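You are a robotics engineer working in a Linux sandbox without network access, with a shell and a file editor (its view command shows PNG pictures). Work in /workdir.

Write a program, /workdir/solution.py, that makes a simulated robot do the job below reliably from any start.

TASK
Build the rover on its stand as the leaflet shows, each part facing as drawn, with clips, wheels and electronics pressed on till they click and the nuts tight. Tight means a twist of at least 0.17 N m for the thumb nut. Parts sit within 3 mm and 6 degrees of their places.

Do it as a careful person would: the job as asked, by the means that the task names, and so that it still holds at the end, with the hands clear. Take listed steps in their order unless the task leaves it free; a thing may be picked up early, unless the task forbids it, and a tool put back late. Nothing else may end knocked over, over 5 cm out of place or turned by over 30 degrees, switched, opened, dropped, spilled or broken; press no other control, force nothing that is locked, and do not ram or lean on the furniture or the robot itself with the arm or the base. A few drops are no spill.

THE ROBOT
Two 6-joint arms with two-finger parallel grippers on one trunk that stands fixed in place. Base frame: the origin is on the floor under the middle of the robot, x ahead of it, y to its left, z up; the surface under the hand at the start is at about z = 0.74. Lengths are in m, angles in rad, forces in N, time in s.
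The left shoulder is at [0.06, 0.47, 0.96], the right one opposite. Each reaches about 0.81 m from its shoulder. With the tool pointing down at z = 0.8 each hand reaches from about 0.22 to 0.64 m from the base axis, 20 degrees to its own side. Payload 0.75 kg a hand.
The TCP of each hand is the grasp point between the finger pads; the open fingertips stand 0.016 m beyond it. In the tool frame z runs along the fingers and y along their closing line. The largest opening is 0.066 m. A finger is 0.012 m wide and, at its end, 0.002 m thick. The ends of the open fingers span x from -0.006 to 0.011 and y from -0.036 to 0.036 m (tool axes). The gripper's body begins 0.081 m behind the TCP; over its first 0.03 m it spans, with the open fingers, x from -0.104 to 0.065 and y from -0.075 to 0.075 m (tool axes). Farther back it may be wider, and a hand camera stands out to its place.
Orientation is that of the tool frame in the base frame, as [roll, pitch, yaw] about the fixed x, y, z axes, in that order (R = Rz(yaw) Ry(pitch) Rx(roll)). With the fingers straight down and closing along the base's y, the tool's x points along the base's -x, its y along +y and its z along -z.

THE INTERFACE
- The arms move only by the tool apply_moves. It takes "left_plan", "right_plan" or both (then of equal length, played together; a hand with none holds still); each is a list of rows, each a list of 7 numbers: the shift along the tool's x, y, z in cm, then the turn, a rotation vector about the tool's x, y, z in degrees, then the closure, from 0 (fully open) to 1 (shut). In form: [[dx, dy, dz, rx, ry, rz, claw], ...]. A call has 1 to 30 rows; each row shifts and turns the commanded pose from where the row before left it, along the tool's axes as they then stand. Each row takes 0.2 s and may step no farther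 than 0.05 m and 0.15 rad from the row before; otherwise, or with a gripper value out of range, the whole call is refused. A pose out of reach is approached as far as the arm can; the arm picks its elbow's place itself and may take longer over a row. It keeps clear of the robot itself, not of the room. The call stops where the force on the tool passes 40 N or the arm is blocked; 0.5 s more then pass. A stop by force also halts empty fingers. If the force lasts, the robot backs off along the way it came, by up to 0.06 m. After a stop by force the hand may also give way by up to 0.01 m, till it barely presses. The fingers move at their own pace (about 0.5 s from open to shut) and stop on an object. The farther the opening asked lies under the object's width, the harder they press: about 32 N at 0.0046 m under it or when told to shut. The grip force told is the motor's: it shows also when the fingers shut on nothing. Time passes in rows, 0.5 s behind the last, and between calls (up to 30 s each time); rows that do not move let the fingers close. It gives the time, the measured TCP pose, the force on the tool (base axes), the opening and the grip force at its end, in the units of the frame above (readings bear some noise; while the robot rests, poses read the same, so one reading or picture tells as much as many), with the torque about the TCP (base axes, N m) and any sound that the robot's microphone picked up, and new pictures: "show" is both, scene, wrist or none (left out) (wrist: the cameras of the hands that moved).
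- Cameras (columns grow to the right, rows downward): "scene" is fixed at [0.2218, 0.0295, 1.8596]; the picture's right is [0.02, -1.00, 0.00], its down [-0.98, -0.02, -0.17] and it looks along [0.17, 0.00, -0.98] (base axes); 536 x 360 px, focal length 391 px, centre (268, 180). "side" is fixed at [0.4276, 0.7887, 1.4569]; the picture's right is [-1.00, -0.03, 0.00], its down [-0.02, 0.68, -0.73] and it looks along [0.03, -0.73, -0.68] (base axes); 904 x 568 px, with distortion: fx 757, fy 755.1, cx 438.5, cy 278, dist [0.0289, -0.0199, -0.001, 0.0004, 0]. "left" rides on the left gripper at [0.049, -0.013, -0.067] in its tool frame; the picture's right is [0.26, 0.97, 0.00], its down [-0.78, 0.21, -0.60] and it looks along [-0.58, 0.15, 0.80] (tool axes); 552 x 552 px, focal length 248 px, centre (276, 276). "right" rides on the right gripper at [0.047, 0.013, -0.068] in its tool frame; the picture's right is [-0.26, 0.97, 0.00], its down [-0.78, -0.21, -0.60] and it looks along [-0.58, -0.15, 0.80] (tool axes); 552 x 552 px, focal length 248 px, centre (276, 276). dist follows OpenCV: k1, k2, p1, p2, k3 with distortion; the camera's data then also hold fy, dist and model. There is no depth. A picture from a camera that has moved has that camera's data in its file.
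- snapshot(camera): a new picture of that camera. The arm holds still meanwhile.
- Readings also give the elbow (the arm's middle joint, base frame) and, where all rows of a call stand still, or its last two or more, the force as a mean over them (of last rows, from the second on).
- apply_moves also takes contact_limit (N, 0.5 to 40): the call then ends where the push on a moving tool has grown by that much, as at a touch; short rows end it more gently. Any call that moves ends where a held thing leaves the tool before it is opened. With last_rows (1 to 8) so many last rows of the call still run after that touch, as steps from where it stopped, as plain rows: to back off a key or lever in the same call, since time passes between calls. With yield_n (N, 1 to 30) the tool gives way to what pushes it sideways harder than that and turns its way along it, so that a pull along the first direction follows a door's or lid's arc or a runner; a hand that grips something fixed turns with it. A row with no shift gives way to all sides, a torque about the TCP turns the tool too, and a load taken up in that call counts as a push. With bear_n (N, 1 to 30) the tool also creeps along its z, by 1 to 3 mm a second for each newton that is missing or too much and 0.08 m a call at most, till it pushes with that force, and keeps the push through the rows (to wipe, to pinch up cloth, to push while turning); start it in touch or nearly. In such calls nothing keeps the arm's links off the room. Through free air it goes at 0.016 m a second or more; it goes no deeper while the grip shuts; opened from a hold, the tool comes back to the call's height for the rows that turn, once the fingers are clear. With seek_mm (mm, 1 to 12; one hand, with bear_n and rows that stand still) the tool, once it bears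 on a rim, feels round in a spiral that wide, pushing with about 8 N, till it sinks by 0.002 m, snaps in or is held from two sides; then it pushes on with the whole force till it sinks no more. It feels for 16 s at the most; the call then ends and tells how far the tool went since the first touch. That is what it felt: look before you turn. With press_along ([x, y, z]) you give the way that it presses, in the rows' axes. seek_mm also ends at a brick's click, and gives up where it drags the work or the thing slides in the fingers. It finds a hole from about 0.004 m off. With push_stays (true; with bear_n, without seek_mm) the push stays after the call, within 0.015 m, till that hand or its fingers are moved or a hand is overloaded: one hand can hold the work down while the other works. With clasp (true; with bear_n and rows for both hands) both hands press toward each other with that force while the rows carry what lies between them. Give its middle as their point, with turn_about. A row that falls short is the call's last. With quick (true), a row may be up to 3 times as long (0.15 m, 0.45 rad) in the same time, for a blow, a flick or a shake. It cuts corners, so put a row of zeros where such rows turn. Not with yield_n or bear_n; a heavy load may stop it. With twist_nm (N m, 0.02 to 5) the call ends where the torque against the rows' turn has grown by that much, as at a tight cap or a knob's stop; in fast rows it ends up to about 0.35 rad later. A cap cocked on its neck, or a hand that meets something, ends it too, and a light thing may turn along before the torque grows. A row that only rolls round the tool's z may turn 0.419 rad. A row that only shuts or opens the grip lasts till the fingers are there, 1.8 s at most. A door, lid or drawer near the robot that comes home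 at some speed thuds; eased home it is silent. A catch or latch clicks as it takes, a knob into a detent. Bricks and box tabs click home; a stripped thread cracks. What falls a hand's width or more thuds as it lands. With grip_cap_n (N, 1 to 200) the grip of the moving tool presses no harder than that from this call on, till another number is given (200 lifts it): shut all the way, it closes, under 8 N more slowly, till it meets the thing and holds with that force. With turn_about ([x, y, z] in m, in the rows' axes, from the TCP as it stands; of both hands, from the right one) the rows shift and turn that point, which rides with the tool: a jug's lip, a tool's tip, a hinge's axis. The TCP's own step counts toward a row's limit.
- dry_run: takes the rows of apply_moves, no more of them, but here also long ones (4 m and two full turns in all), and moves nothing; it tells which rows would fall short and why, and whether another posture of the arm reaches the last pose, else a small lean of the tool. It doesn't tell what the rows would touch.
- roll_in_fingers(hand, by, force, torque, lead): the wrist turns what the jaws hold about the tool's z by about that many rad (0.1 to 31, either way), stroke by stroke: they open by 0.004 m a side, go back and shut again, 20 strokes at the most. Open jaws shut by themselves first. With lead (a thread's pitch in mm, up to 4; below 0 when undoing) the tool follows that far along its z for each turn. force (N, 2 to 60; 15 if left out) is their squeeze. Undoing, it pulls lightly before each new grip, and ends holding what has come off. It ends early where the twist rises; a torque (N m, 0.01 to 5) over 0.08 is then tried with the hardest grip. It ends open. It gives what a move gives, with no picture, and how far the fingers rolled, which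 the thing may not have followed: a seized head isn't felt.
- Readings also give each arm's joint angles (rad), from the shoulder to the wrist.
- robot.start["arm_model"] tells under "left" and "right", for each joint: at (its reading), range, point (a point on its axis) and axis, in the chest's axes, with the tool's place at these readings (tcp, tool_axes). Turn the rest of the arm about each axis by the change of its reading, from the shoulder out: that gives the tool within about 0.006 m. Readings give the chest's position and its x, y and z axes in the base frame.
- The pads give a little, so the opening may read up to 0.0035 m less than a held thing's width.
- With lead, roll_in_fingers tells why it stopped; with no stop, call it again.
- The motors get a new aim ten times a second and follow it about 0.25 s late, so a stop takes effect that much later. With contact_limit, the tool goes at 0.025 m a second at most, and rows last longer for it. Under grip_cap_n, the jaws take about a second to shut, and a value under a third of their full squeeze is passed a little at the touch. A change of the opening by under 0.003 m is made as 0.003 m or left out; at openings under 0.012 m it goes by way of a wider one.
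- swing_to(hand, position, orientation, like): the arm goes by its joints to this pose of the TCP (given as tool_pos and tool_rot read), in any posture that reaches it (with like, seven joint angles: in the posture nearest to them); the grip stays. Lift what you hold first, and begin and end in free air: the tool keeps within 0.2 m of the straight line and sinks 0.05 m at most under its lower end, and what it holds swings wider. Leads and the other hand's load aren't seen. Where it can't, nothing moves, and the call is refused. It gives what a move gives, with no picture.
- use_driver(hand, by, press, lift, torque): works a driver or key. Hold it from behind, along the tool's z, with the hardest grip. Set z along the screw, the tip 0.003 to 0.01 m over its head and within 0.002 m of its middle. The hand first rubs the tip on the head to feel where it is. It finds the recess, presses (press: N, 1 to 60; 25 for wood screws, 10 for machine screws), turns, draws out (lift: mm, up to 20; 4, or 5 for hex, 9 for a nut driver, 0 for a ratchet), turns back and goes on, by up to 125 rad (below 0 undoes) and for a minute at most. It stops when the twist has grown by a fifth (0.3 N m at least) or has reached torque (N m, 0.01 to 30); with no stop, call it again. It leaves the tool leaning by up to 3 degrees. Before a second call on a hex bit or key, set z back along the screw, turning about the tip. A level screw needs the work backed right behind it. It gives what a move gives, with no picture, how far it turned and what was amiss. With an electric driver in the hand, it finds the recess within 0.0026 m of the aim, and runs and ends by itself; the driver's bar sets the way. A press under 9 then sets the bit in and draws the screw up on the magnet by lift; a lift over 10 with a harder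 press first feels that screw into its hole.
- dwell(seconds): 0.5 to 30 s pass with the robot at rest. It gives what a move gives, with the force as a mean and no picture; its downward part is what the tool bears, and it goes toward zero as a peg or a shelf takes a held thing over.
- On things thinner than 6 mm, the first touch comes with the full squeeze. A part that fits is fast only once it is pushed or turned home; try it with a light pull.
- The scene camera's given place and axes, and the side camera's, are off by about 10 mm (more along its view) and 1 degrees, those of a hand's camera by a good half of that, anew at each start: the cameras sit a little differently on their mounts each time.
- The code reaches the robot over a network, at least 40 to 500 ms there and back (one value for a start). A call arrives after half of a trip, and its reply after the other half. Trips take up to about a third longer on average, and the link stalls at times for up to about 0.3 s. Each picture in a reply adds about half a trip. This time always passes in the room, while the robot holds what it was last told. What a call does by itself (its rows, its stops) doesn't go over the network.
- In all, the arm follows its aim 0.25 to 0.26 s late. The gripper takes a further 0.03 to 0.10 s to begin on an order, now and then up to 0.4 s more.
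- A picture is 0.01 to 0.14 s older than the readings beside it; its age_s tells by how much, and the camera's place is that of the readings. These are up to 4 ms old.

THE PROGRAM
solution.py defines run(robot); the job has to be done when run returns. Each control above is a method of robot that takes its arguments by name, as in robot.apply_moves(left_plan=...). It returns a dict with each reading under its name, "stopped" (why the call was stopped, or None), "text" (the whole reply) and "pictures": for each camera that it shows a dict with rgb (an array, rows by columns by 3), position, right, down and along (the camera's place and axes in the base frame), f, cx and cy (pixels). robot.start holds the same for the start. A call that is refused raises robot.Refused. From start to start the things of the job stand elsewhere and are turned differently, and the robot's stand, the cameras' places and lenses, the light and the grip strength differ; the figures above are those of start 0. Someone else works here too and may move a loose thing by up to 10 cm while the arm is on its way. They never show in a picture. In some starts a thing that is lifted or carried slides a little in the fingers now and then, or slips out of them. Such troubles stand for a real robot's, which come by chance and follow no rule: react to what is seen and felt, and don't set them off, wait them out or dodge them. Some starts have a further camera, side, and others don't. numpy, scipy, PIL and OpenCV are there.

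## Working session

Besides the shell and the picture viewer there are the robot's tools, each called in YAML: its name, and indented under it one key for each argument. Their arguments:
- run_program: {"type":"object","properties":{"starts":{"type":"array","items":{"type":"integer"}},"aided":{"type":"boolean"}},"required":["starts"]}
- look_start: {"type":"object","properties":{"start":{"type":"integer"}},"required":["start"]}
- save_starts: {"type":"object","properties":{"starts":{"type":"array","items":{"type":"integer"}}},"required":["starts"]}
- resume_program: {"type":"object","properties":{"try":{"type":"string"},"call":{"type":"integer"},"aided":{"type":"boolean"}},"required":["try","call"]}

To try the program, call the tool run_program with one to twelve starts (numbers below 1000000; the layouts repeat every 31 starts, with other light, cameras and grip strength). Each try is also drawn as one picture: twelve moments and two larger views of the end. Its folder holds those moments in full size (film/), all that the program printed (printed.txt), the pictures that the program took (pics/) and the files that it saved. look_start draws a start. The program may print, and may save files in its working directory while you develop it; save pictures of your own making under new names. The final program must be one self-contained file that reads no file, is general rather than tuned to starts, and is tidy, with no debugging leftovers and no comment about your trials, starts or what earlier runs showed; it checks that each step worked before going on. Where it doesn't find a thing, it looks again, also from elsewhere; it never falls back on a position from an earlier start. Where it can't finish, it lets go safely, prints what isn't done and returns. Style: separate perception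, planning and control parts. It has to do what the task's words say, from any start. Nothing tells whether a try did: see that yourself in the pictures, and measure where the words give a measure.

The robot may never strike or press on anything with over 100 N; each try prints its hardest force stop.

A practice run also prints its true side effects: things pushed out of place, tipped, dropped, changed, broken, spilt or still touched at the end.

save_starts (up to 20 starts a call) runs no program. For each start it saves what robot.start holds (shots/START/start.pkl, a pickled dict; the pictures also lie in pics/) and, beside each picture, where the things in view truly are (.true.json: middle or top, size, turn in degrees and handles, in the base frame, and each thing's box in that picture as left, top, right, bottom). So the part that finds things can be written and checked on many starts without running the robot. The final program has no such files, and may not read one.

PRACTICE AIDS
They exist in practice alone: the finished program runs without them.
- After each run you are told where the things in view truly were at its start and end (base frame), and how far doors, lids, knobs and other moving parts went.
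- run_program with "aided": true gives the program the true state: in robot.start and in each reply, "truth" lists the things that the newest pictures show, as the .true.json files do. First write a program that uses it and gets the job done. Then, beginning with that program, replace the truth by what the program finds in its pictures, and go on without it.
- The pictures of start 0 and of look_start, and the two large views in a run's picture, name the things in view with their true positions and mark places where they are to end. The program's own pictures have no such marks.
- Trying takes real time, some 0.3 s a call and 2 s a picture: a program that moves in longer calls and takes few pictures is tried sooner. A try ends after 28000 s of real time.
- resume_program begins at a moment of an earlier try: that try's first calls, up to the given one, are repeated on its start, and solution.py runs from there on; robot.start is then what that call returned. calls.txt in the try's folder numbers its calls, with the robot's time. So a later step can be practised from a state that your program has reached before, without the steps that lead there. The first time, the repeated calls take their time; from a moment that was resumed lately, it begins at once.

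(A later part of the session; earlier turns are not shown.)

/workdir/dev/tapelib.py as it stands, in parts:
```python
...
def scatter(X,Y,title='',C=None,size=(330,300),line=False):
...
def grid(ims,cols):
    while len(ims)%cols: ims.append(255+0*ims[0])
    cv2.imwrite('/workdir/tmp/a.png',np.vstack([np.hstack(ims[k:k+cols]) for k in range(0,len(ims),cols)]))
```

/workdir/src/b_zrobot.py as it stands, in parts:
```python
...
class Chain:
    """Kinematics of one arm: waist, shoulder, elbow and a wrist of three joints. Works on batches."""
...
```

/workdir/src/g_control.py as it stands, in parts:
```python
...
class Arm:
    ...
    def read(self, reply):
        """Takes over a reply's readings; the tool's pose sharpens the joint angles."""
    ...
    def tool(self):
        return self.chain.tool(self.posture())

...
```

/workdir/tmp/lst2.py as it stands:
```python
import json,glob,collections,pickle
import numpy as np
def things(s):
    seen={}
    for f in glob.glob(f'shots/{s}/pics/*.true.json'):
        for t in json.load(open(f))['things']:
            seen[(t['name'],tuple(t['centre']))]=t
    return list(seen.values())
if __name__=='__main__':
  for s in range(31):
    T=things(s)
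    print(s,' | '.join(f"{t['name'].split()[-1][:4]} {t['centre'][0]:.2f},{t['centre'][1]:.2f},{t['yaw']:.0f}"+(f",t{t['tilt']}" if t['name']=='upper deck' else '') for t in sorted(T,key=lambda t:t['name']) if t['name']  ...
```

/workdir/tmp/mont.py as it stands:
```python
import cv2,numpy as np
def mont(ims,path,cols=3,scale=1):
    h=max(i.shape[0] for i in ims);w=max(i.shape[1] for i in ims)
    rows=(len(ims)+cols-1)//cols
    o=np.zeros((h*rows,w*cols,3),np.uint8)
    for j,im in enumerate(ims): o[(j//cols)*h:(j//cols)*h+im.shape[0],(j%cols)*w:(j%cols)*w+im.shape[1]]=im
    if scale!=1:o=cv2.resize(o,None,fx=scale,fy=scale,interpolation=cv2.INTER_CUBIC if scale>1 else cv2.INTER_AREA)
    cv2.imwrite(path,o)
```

```bash
cd /workdir && cat > tmp/q.py <<'E'
exec(open('dev/lib.py').read());exec(open('dev/tapelib.py').read())
np.set_printoptions(precision=1,suppress=True,linewidth=200,formatter={'float':lambda x:'%5.1f'%x})
O=pickle.load(open('runs/017_start23/out.pkl','rb'));ch=Chain((60,-470,960));c0=O[0][1];q0=O[0][2];T0=ch.tool(q0)
for tag,c,q,F,t in O:
    if tag!='up' and not tag.startswith('step') or tag=='step4': print(tag,'%.1f'%t,'c-q',(c-q)*1e3,'q',(q-q0)*1e3,'p',(ch.tool(q)-T0)[:3,3],F)
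Q=np.array([o[2]-q0 for o in O if o[0][:2]=='st'])*1e3;C=np.array([o[1]-c0 for o in O if o[0][:2]=='st'])*1e3
ims=[]
for j in range(6):
    n=np.arange(len(Q));ims.append(scatter(np.r_[n,n],np.r_[Q[:,j],C[:,j]+(c0-q0)[j]*1e3],f'joint {j}',np.r_[0*n,0*n+1],(800,260)))
grid(ims,2)
E
rm -f tmp/a.png; python3 tmp/q.py
```

```text
still 211.1 c-q [  3.0  -5.9 -15.1  -0.4   5.6   2.0] q [  0.0   0.0   0.0   0.0   0.0   0.0] p [  0.0   0.0   0.0] [-10.2  -9.8  -1.1]
still 212.2 c-q [  2.9  -6.0 -14.9  -0.5   5.7   2.0] q [  0.1   0.1  -0.2   0.0  -0.1   0.1] p [ -0.0   0.1   0.0] [ -9.7  -9.1  -0.9]
still 213.3 c-q [  3.2  -6.6 -13.8  -1.4   5.3   2.2] q [ -0.2   0.7  -1.4   0.9   0.4  -0.1] p [  0.1   0.2   0.0] [ -8.7  -8.9  -0.8]
still 214.5 c-q [  3.1  -6.7 -13.6  -1.4   5.4   2.1] q [ -0.1   0.8  -1.6   1.0   0.2  -0.1] p [  0.1   0.3   0.0] [ -8.4  -8.2  -0.3]
still 215.7 c-q [  3.1  -7.1 -12.9  -1.4   4.5   2.1] q [ -0.1   1.2  -2.3   1.0   1.1  -0.1] p [  0.1   0.3   0.0] [ -7.8  -7.3  -0.8]
still 216.8 c-q [  3.1  -7.6 -12.3  -1.3   4.7   1.6] q [ -0.0   1.7  -2.8   0.9   0.9   0.4] p [  0.2   0.4  -0.1] [ -7.2  -7.1  -0.1]
still 217.9 c-q [  2.6  -7.7 -11.8  -1.4   3.6   1.4] q [  0.4   1.8  -3.3   1.0   2.0   0.7] p [ -0.1   0.5   0.0] [ -6.7  -6.5  -0.2]
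still 219.1 c-q [  2.6  -7.8 -11.9  -1.4   3.7   1.4] q [  0.4   1.9  -3.3   1.0   1.9   0.7] p [ -0.1   0.5  -0.1] [ -6.4  -6.1  -0.0]
step4 220.1 c-q [  2.6  -7.8 -11.9  -1.4   5.7   1.4] q [  0.4   1.9  -3.3   1.0   1.9   0.7] p [ -0.1   0.5  -0.1] [  0.9   0.9   2.6]
step4 221.0 c-q [  2.5 -13.2  -3.5  -0.1  -4.4  -0.8] q [  0.6   7.3 -11.6  -0.3  14.0   2.9] p [ -0.5  -0.1  -0.5] [-10.9 -10.8  -1.7]
step4 221.9 c-q [  2.3 -13.3  -3.3  -0.2  -2.2  -0.9] q [  0.7   7.4 -11.8  -0.3  13.9   2.9] p [ -0.5  -0.0  -0.5] [ -0.4  -0.9   1.9]
step4 222.9 c-q [  2.3 -13.6  -3.4  -0.2  -0.1  -0.9] q [  0.7   7.7 -11.7  -0.3  13.7   2.9] p [ -0.5  -0.0  -0.7] [ -0.8  -1.1   1.1]
step4 223.8 c-q [  2.1 -13.7  -3.5   0.1   1.7  -1.0] q [  0.9   7.8 -11.7  -0.5  13.9   3.1] p [ -0.6  -0.0  -0.8] [ -0.3  -1.4   1.3]
step4 224.8 c-q [  2.2 -13.8 -10.4  -0.1   7.2  -0.9] q [  0.8   7.9  -4.7  -0.3  10.5   2.9] p [ -1.3  -0.7  -2.9] [  5.3   4.6   2.7]
step4 225.7 c-q [  2.0 -13.7 -11.0   1.9   4.1  -0.6] q [  1.0   7.8  -4.1  -2.4  15.6   2.6] p [ -1.9  -1.7  -3.0] [ -5.6  -4.9  -1.4]
step4 226.7 c-q [  1.8 -14.0  -6.8   1.6  -1.2  -0.7] q [  1.2   8.1  -8.3  -2.0  22.8   2.7] p [ -2.4  -1.9  -1.9] [ -5.5  -6.1   0.1]
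step4 227.6 c-q [  1.9 -14.1  -6.6   1.1   0.9  -0.6] q [  1.2   8.2  -8.5  -1.5  22.7   2.7] p [ -2.4  -1.8  -1.9] [ -5.7  -6.0  -0.7]
step4 228.5 c-q [  1.9 -14.5  -6.2   1.1   2.6  -0.6] q [  1.2   8.6  -8.9  -1.5  23.0   2.7] p [ -2.4  -1.8  -2.0] [  2.9   2.3   1.4]
step4 229.5 c-q [  1.7 -14.6  -6.5   1.1   4.6  -0.7] q [  1.3   8.7  -8.7  -1.5  23.0   2.7] p [ -2.5  -1.8  -2.1] [  2.8   1.8   0.9]
step4 230.5 c-q [  1.4 -14.5  -6.3   2.9   1.5  -3.0] q [  1.7   8.6  -8.8  -3.4  28.1   5.0] p [ -3.1  -2.6  -2.0] [ -3.3  -3.1  -0.2]
step4 231.5 c-q [  1.3 -14.4  -6.5   1.5   3.2  -3.0] q [  1.8   8.6  -8.7  -1.9  28.4   5.0] p [ -3.4  -2.4  -2.0] [ -3.9  -3.3  -1.3]
step4 232.4 c-q [  1.1 -14.5  -6.7   1.5   5.2  -3.0] q [  1.9   8.6  -8.4  -1.9  28.4   5.0] p [ -3.5  -2.4  -2.1] [ -2.1  -2.3  -1.0]
step4 233.4 c-q [  1.1 -14.5  -6.7   1.5   3.2  -3.0] q [  1.9   8.6  -8.4  -1.9  28.4   5.0] p [ -3.5  -2.4  -2.1] [ -2.8  -3.4   0.1]
step4 234.3 c-q [  1.3 -14.3  -7.4   1.2  -1.4  -2.9] q [  1.8   8.5  -7.7  -1.7  31.0   5.0] p [ -4.0  -2.9  -2.2] [ -8.6  -9.6  -1.7]
step4 235.3 c-q [  1.4 -14.7  -6.5   1.3  -4.2  -2.9] q [  1.7   8.8  -8.6  -1.7  31.8   4.9] p [ -3.9  -2.9  -2.1] [ -9.5  -8.1  -2.1]
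step4 236.3 c-q [  1.4 -14.9  -5.7   0.7  -6.4  -2.8] q [  1.6   9.0  -9.4  -1.2  32.1   4.9] p [ -3.8  -2.8  -2.0] [ -8.4  -7.9  -2.1]
step4 237.2 c-q [  1.3 -14.8  -5.7   1.1  -7.0  -2.9] q [  1.8   9.0  -9.4  -1.6  30.6   5.0] p [ -3.7  -2.6  -2.0] [ -3.1  -2.7   0.6]
step4 238.2 c-q [  1.3 -15.0  -5.4   1.1  -8.8  -2.9] q [  1.8   9.2  -9.7  -1.5  30.4   5.0] p [ -3.6  -2.5  -2.0] [ -5.0  -5.4  -1.0]
step4 239.1 c-q [  1.3 -15.0  -5.5   0.6 -10.3  -2.9] q [  1.7   9.1  -9.7  -1.0  29.9   4.9] p [ -3.6  -2.4  -2.0] [ -6.2  -5.3  -0.5]
step4 240.2 c-q [  1.2 -15.9   1.1   0.7  -7.4  -3.5] q [  1.9  10.1 -16.3  -1.2  25.0   5.6] p [ -1.8  -0.6  -0.6] [  2.3   1.5   2.2]
step4 241.1 c-q [  1.5 -16.5  -3.1   0.8  -2.4  -2.8] q [  1.5  10.6 -12.0  -1.3  18.0   4.9] p [ -1.4  -0.5  -2.2] [  4.3   5.1   2.2]
step4 242.1 c-q [  1.8 -16.8  -3.0   0.1  -4.6  -2.6] q [  1.3  10.9 -12.1  -0.5  18.2   4.7] p [ -1.4  -0.5  -2.3] [ -6.8  -7.3  -1.3]
step4 243.0 c-q [  1.7 -16.9  -2.7   0.3  -5.4  -2.7] q [  1.4  11.0 -12.4  -0.8  17.0   4.8] p [ -1.2  -0.3  -2.3] [ -3.8  -3.2   1.1]
step4 244.0 c-q [  1.7 -16.9  -2.7   0.3  -6.1  -2.7] q [  1.4  11.0 -12.4  -0.8  15.7   4.8] p [ -1.0  -0.1  -2.3] [ -2.7  -3.3  -0.1]
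step4 244.9 c-q [  1.4 -17.0  -2.5   0.6  -8.0  -2.9] q [  1.7  11.1 -12.6  -1.1  15.6   4.9] p [ -1.0  -0.0  -2.3] [ -2.3  -3.5   0.6]
step4 245.8 c-q [  1.6 -16.9  -2.8   0.1  -9.6  -2.8] q [  1.5  11.0 -12.3  -0.6  15.2   4.8] p [ -1.0  -0.0  -2.3] [ -2.4  -4.0   0.0]
down1 335.6 c-q [  0.5 -12.9  10.2   0.0 -13.5   1.0] q [  2.5   7.0 -25.3  -0.5  19.1   1.0] p [  0.4   2.2   3.7] [  0.4  -1.7   3.1]
down1 337.7 c-q [  0.3 -10.9   4.2  -0.2  -2.9   1.0] q [  2.8   5.0 -19.3  -0.3   8.5   1.1] p [  0.9   2.8   3.0] [ -1.8  -1.2   2.8]
down1 339.8 c-q [  0.6  -5.2  -3.9  -0.2  -0.2   1.2] q [  2.5  -0.7 -11.3  -0.3   5.8   0.9] p [  0.2   2.0   3.7] [  0.9   1.1   3.5]
down1 341.9 c-q [  0.6  -5.7  -4.1   0.3   3.8   0.2] q [  2.4  -0.2 -11.0  -0.7   1.9   1.8] p [  0.8   2.4   3.4] [ -0.3  -0.1   2.7]
down1 344.2 c-q [  0.5  -4.7  -3.4  -0.2  -2.6   0.1] q [  2.6  -1.2 -11.7  -0.3   8.3   1.9] p [ -0.1   1.8   4.1] [  1.8   1.2   2.6]
down1 346.3 c-q [  0.2  -3.3  -3.7  -2.1  -1.8   1.1] q [  2.8  -2.6 -11.4   1.7   7.5   1.0] p [ -0.3   2.3   4.8] [  0.3   1.0   3.1]
down1 348.5 c-q [  0.2  -5.5  -3.0  -1.3  -1.1  -1.0] q [  2.8  -0.4 -12.1   0.9   6.7   3.0] p [ -0.1   2.3   3.8] [  0.6   0.8   2.9]
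rest 349.6 c-q [  0.5  -8.9  -2.4  -0.2  -0.2  -0.9] q [  2.6   3.0 -12.7  -0.2   5.8   2.9] p [  0.3   2.1   2.1] [ -3.6  -3.9   1.3]
down1 351.7 c-q [  0.5  -4.4  -2.7   0.3  -3.0  -2.9] q [  2.5  -1.5 -12.4  -0.8   8.6   5.0] p [  0.1   1.8   4.5] [  1.0   0.2   3.1]
rest 352.9 c-q [  0.4  -6.7  -3.1   0.6  -2.5  -2.9] q [  2.6   0.8 -12.0  -1.0   8.1   5.0] p [  0.0   1.7   3.1] [ -0.8  -1.1   2.6]
down2 355.2 c-q [  0.2  -2.8  -8.3  -2.2   1.7  -3.4] q [  2.9  -3.0  -6.9   1.8   3.9   5.4] p [ -0.6   2.1   3.7] [  0.5   0.0   3.9]
down2 357.5 c-q [  0.2  -3.5 -10.3  -0.1   4.3  -5.5] q [  2.8  -2.4  -4.8  -0.3   1.3   7.5] p [ -0.3   1.8   2.7] [  1.3   0.5   3.2]
down2 359.8 c-q [  0.1 -11.6   5.4  -0.4  -5.8  -1.1] q [  2.9   5.7 -20.5  -0.1  11.4   3.1] p [  0.5   2.7   3.0] [  1.5   0.7   3.4]
down2 362.0 c-q [ -0.1  -8.8   1.0  -0.4  -4.5  -1.2] q [  3.2   2.9 -16.1  -0.0  10.1   3.2] p [ -0.0   2.4   3.2] [  1.1   0.3   3.7]
down2 364.4 c-q [ -0.2  -3.3 -11.0   0.7   4.7  -1.2] q [  3.3  -2.6  -4.1  -1.2   0.9   3.3] p [ -0.4   1.8   2.6] [  1.2   2.5   3.0]
down2 366.7 c-q [ -0.0  -4.0  -6.4  -1.4   2.1  -1.0] q [  3.1  -1.9  -8.8   0.9   3.5   3.1] p [ -0.2   2.4   3.6] [  1.0   1.5   3.7]
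down2 369.1 c-q [ -0.0  -2.4 -12.7  -0.4   9.0  -4.5] q [  3.1  -3.5  -2.4  -0.1  -3.4   6.6] p [ -0.1   2.2   2.6] [  1.2   1.6   3.4]
rest 370.2 c-q [ -0.1  -2.6 -17.5   0.2  12.3  -4.5] q [  3.1  -3.3   2.4  -0.6  -6.7   6.6] p [ -0.4   1.8   1.1] [  1.8   1.8   3.0]
down2 372.5 c-q [ -0.5  -5.9  -5.3  -0.4  -2.0  -4.8] q [  3.5   0.0  -9.8  -0.1   7.7   6.9] p [ -0.8   1.9   2.9] [  0.3   2.2   3.3]
rest 373.7 c-q [ -0.6  -6.0  -6.8   0.1  -1.7  -4.9] q [  3.7   0.1  -8.3  -0.5   7.4   7.0] p [ -1.0   1.7   2.4] [  1.0   1.1   3.8]
down4 376.5 c-q [ -0.3  -3.3 -14.5   0.5   8.0  -5.2] q [  3.3  -2.6  -0.7  -1.0  -2.3   7.2] p [ -0.6   1.7   1.6] [  1.5   1.1   2.9]
down4 379.2 c-q [ -0.4  -2.0 -12.4  -1.6   3.3  -4.7] q [  3.5  -3.9  -2.7   1.2   2.4   6.7] p [ -1.2   1.8   2.9] [  0.3  -0.1   3.5]
down4 381.9 c-q [ -0.5  -4.6  -9.7  -1.7   3.8  -4.7] q [  3.6  -1.3  -5.4   1.2   1.8   6.8] p [ -0.8   2.3   2.3] [  1.6   1.5   3.4]
down4 384.7 c-q [ -0.3  -2.8 -11.0  -1.6   3.5  -4.6] q [  3.4  -3.1  -4.1   1.2   2.2   6.7] p [ -0.9   2.0   2.9] [  0.6   0.5   3.2]
down4 387.4 c-q [ -0.4  -1.0 -16.6  -0.1  11.7  -4.7] q [  3.4  -4.9   1.4  -0.4  -6.0   6.7] p [ -0.4   2.1   2.2] [  1.0   0.7   2.6]
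down4 390.1 c-q [ -0.1  -3.4 -12.9  -0.0   7.3  -4.6] q [  3.2  -2.5  -2.2  -0.4  -1.6   6.6] p [ -0.4   1.9   2.0] [  1.9   0.0   4.1]
down4 392.8 c-q [ -0.1  -4.1 -10.0   0.5   3.4  -4.6] q [  3.1  -1.8  -5.1  -1.0   2.2   6.7] p [ -0.4   1.7   2.5] [  1.3   0.6   3.6]
rest 394.0 c-q [ -0.2  -4.4 -10.8   0.5   4.1  -4.7] q [  3.2  -1.5  -4.3  -1.0   1.6   6.7] p [ -0.5   1.7   2.1] [  0.8   0.7   3.5]
down4 396.7 c-q [ -0.4  -5.4  -8.8   0.7   3.1  -4.8] q [  3.4  -0.5  -6.3  -1.2   2.5   6.8] p [ -0.4   1.9   2.1] [  1.8   1.5   3.8]
rest 397.8 c-q [ -0.5  -5.4 -10.4   0.7   4.0  -4.8] q [  3.5  -0.4  -4.7  -1.1   1.6   6.9] p [ -0.6   1.8   1.6] [  1.6   1.1   3.2]
down8 401.4 c-q [ -0.5  -6.4  -4.4  -0.1   0.1  -4.8] q [  3.5   0.5 -10.7  -0.3   5.5   6.9] p [ -0.3   2.3   2.9] [  1.1   0.9   3.5]
down8 404.9 c-q [ -0.7  -5.4  -9.9  -0.2   2.4  -4.9] q [  3.7  -0.5  -5.3  -0.3   3.2   6.9] p [ -0.9   1.9   1.8] [  0.8   1.1   3.2]
down8 408.4 c-q [ -0.5  -6.5  -7.9  -3.7   6.2  -4.6] q [  3.5   0.6  -7.2   3.3  -0.5   6.6] p [ -0.5   3.1   1.8] [  1.4   1.3   2.8]
down8 412.1 c-q [ -1.2  -5.1  -7.8  -0.3   2.8  -5.1] q [  4.2  -0.8  -7.3  -0.1   2.8   7.2] p [ -0.7   2.5   2.6] [  0.3   0.5   3.5]
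down8 415.6 c-q [ -0.7  -3.1 -13.2  -3.4   6.9  -5.2] q [  3.7  -2.8  -1.9   2.9  -1.2   7.2] p [ -1.2   2.5   2.1] [  0.0   0.7   4.5]
down8 419.2 c-q [ -0.3  -1.3 -16.1  -2.0  10.3  -5.1] q [  3.4  -4.6   1.0   1.5  -4.7   7.1] p [ -0.8   2.2   2.2] [  2.0   1.6   3.6]
down8 422.7 c-q [ -0.3  -5.2  -8.0  -4.1   2.3  -3.0] q [  3.4  -0.7  -7.1   3.6   3.3   5.1] p [ -1.0   2.6   2.5] [  0.5  -1.3   3.3]
rest 423.8 c-q [ -0.4  -6.0  -8.3  -4.1   3.4  -3.1] q [  3.5   0.1  -6.8   3.7   2.2   5.1] p [ -1.0   2.7   2.0] [  0.1   0.0   3.3]
down8 427.3 c-q [ -0.2   0.5 -17.9  -0.0  11.2  -2.6] q [  3.3  -6.3   2.8  -0.4  -5.6   4.7] p [ -0.6   1.8   2.6] [  1.2   1.1   3.1]
rest 428.5 c-q [ -0.4   0.0 -18.1   0.5  10.9  -2.7] q [  3.5  -5.9   3.0  -0.9  -5.2   4.8] p [ -0.7   1.7   2.3] [  1.1   0.8   3.3]
```

View /workdir/tmp/a.png

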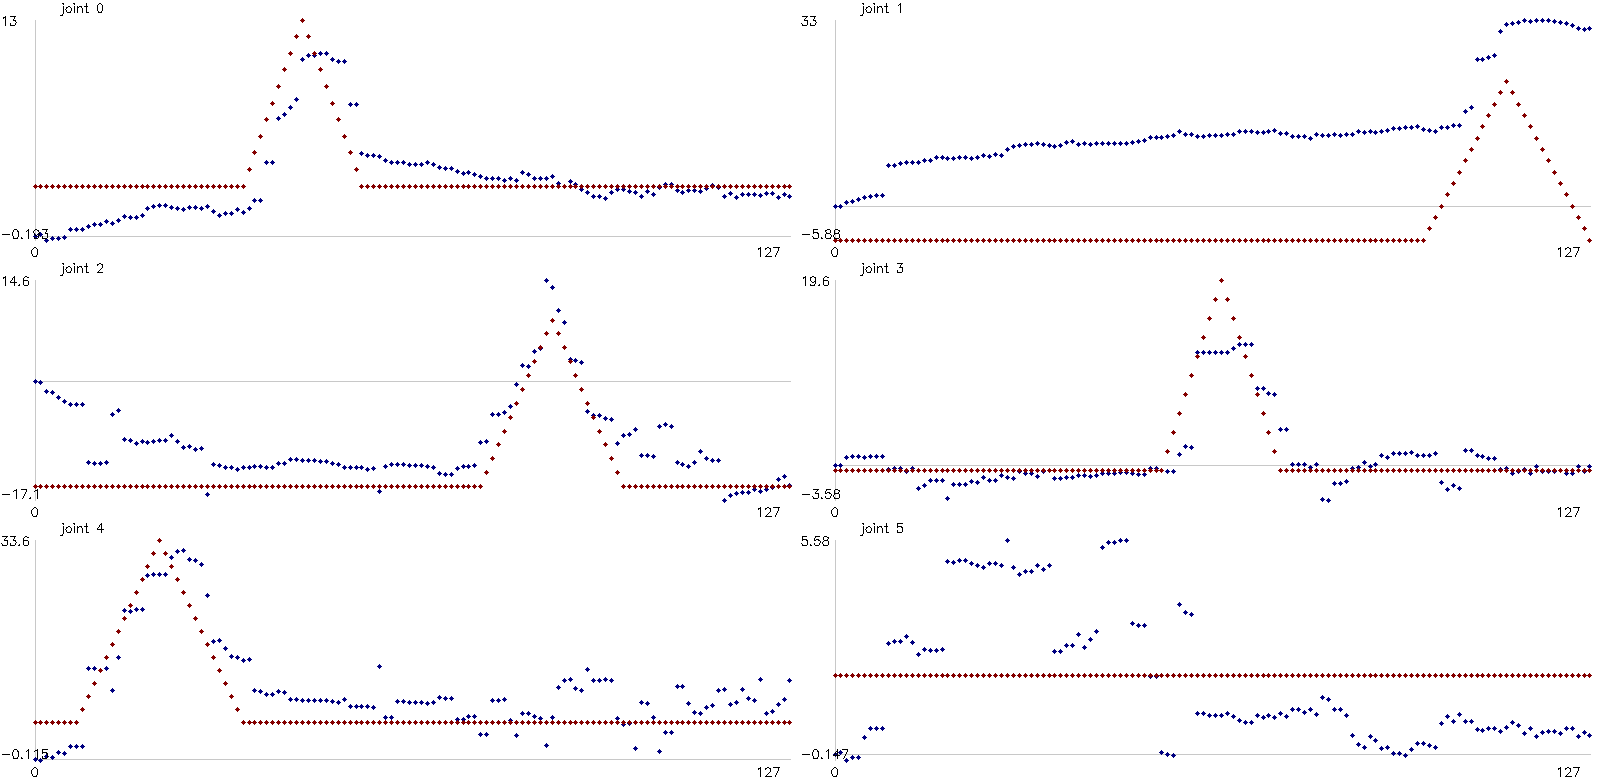

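```bash
cd /workdir && ls && wc -l src/*.py dev/*.py
```

```text
build.sh
dev
pics
res.sh
runs
shots
solution.py
src
start0
tmp
   213 src/a_geometry.py
   250 src/b_models.py
   111 src/b_zrobot.py
   364 src/c_vision.py
   300 src/d_map.py
   203 src/e_finder.py
   138 src/f_planning.py
   210 src/f_transfer.py
   191 src/g_control.py
   130 src/h_job.py
   120 src/i_handling.py
   102 src/j_build.py
    85 dev/head.py
    22 dev/lib.py
    87 dev/models0.py
   108 dev/shapefit.py
     3 dev/sub.py
    24 dev/t_a.py
     7 dev/t_b.py
     6 dev/t_survey.py
    35 dev/tapelib.py
    22 dev/x1.py
    41 dev/x2.py
    20 dev/x3.py
    28 dev/x4.py
    22 dev/x5.py
    80 dev/xlib.py
  2922 total
```

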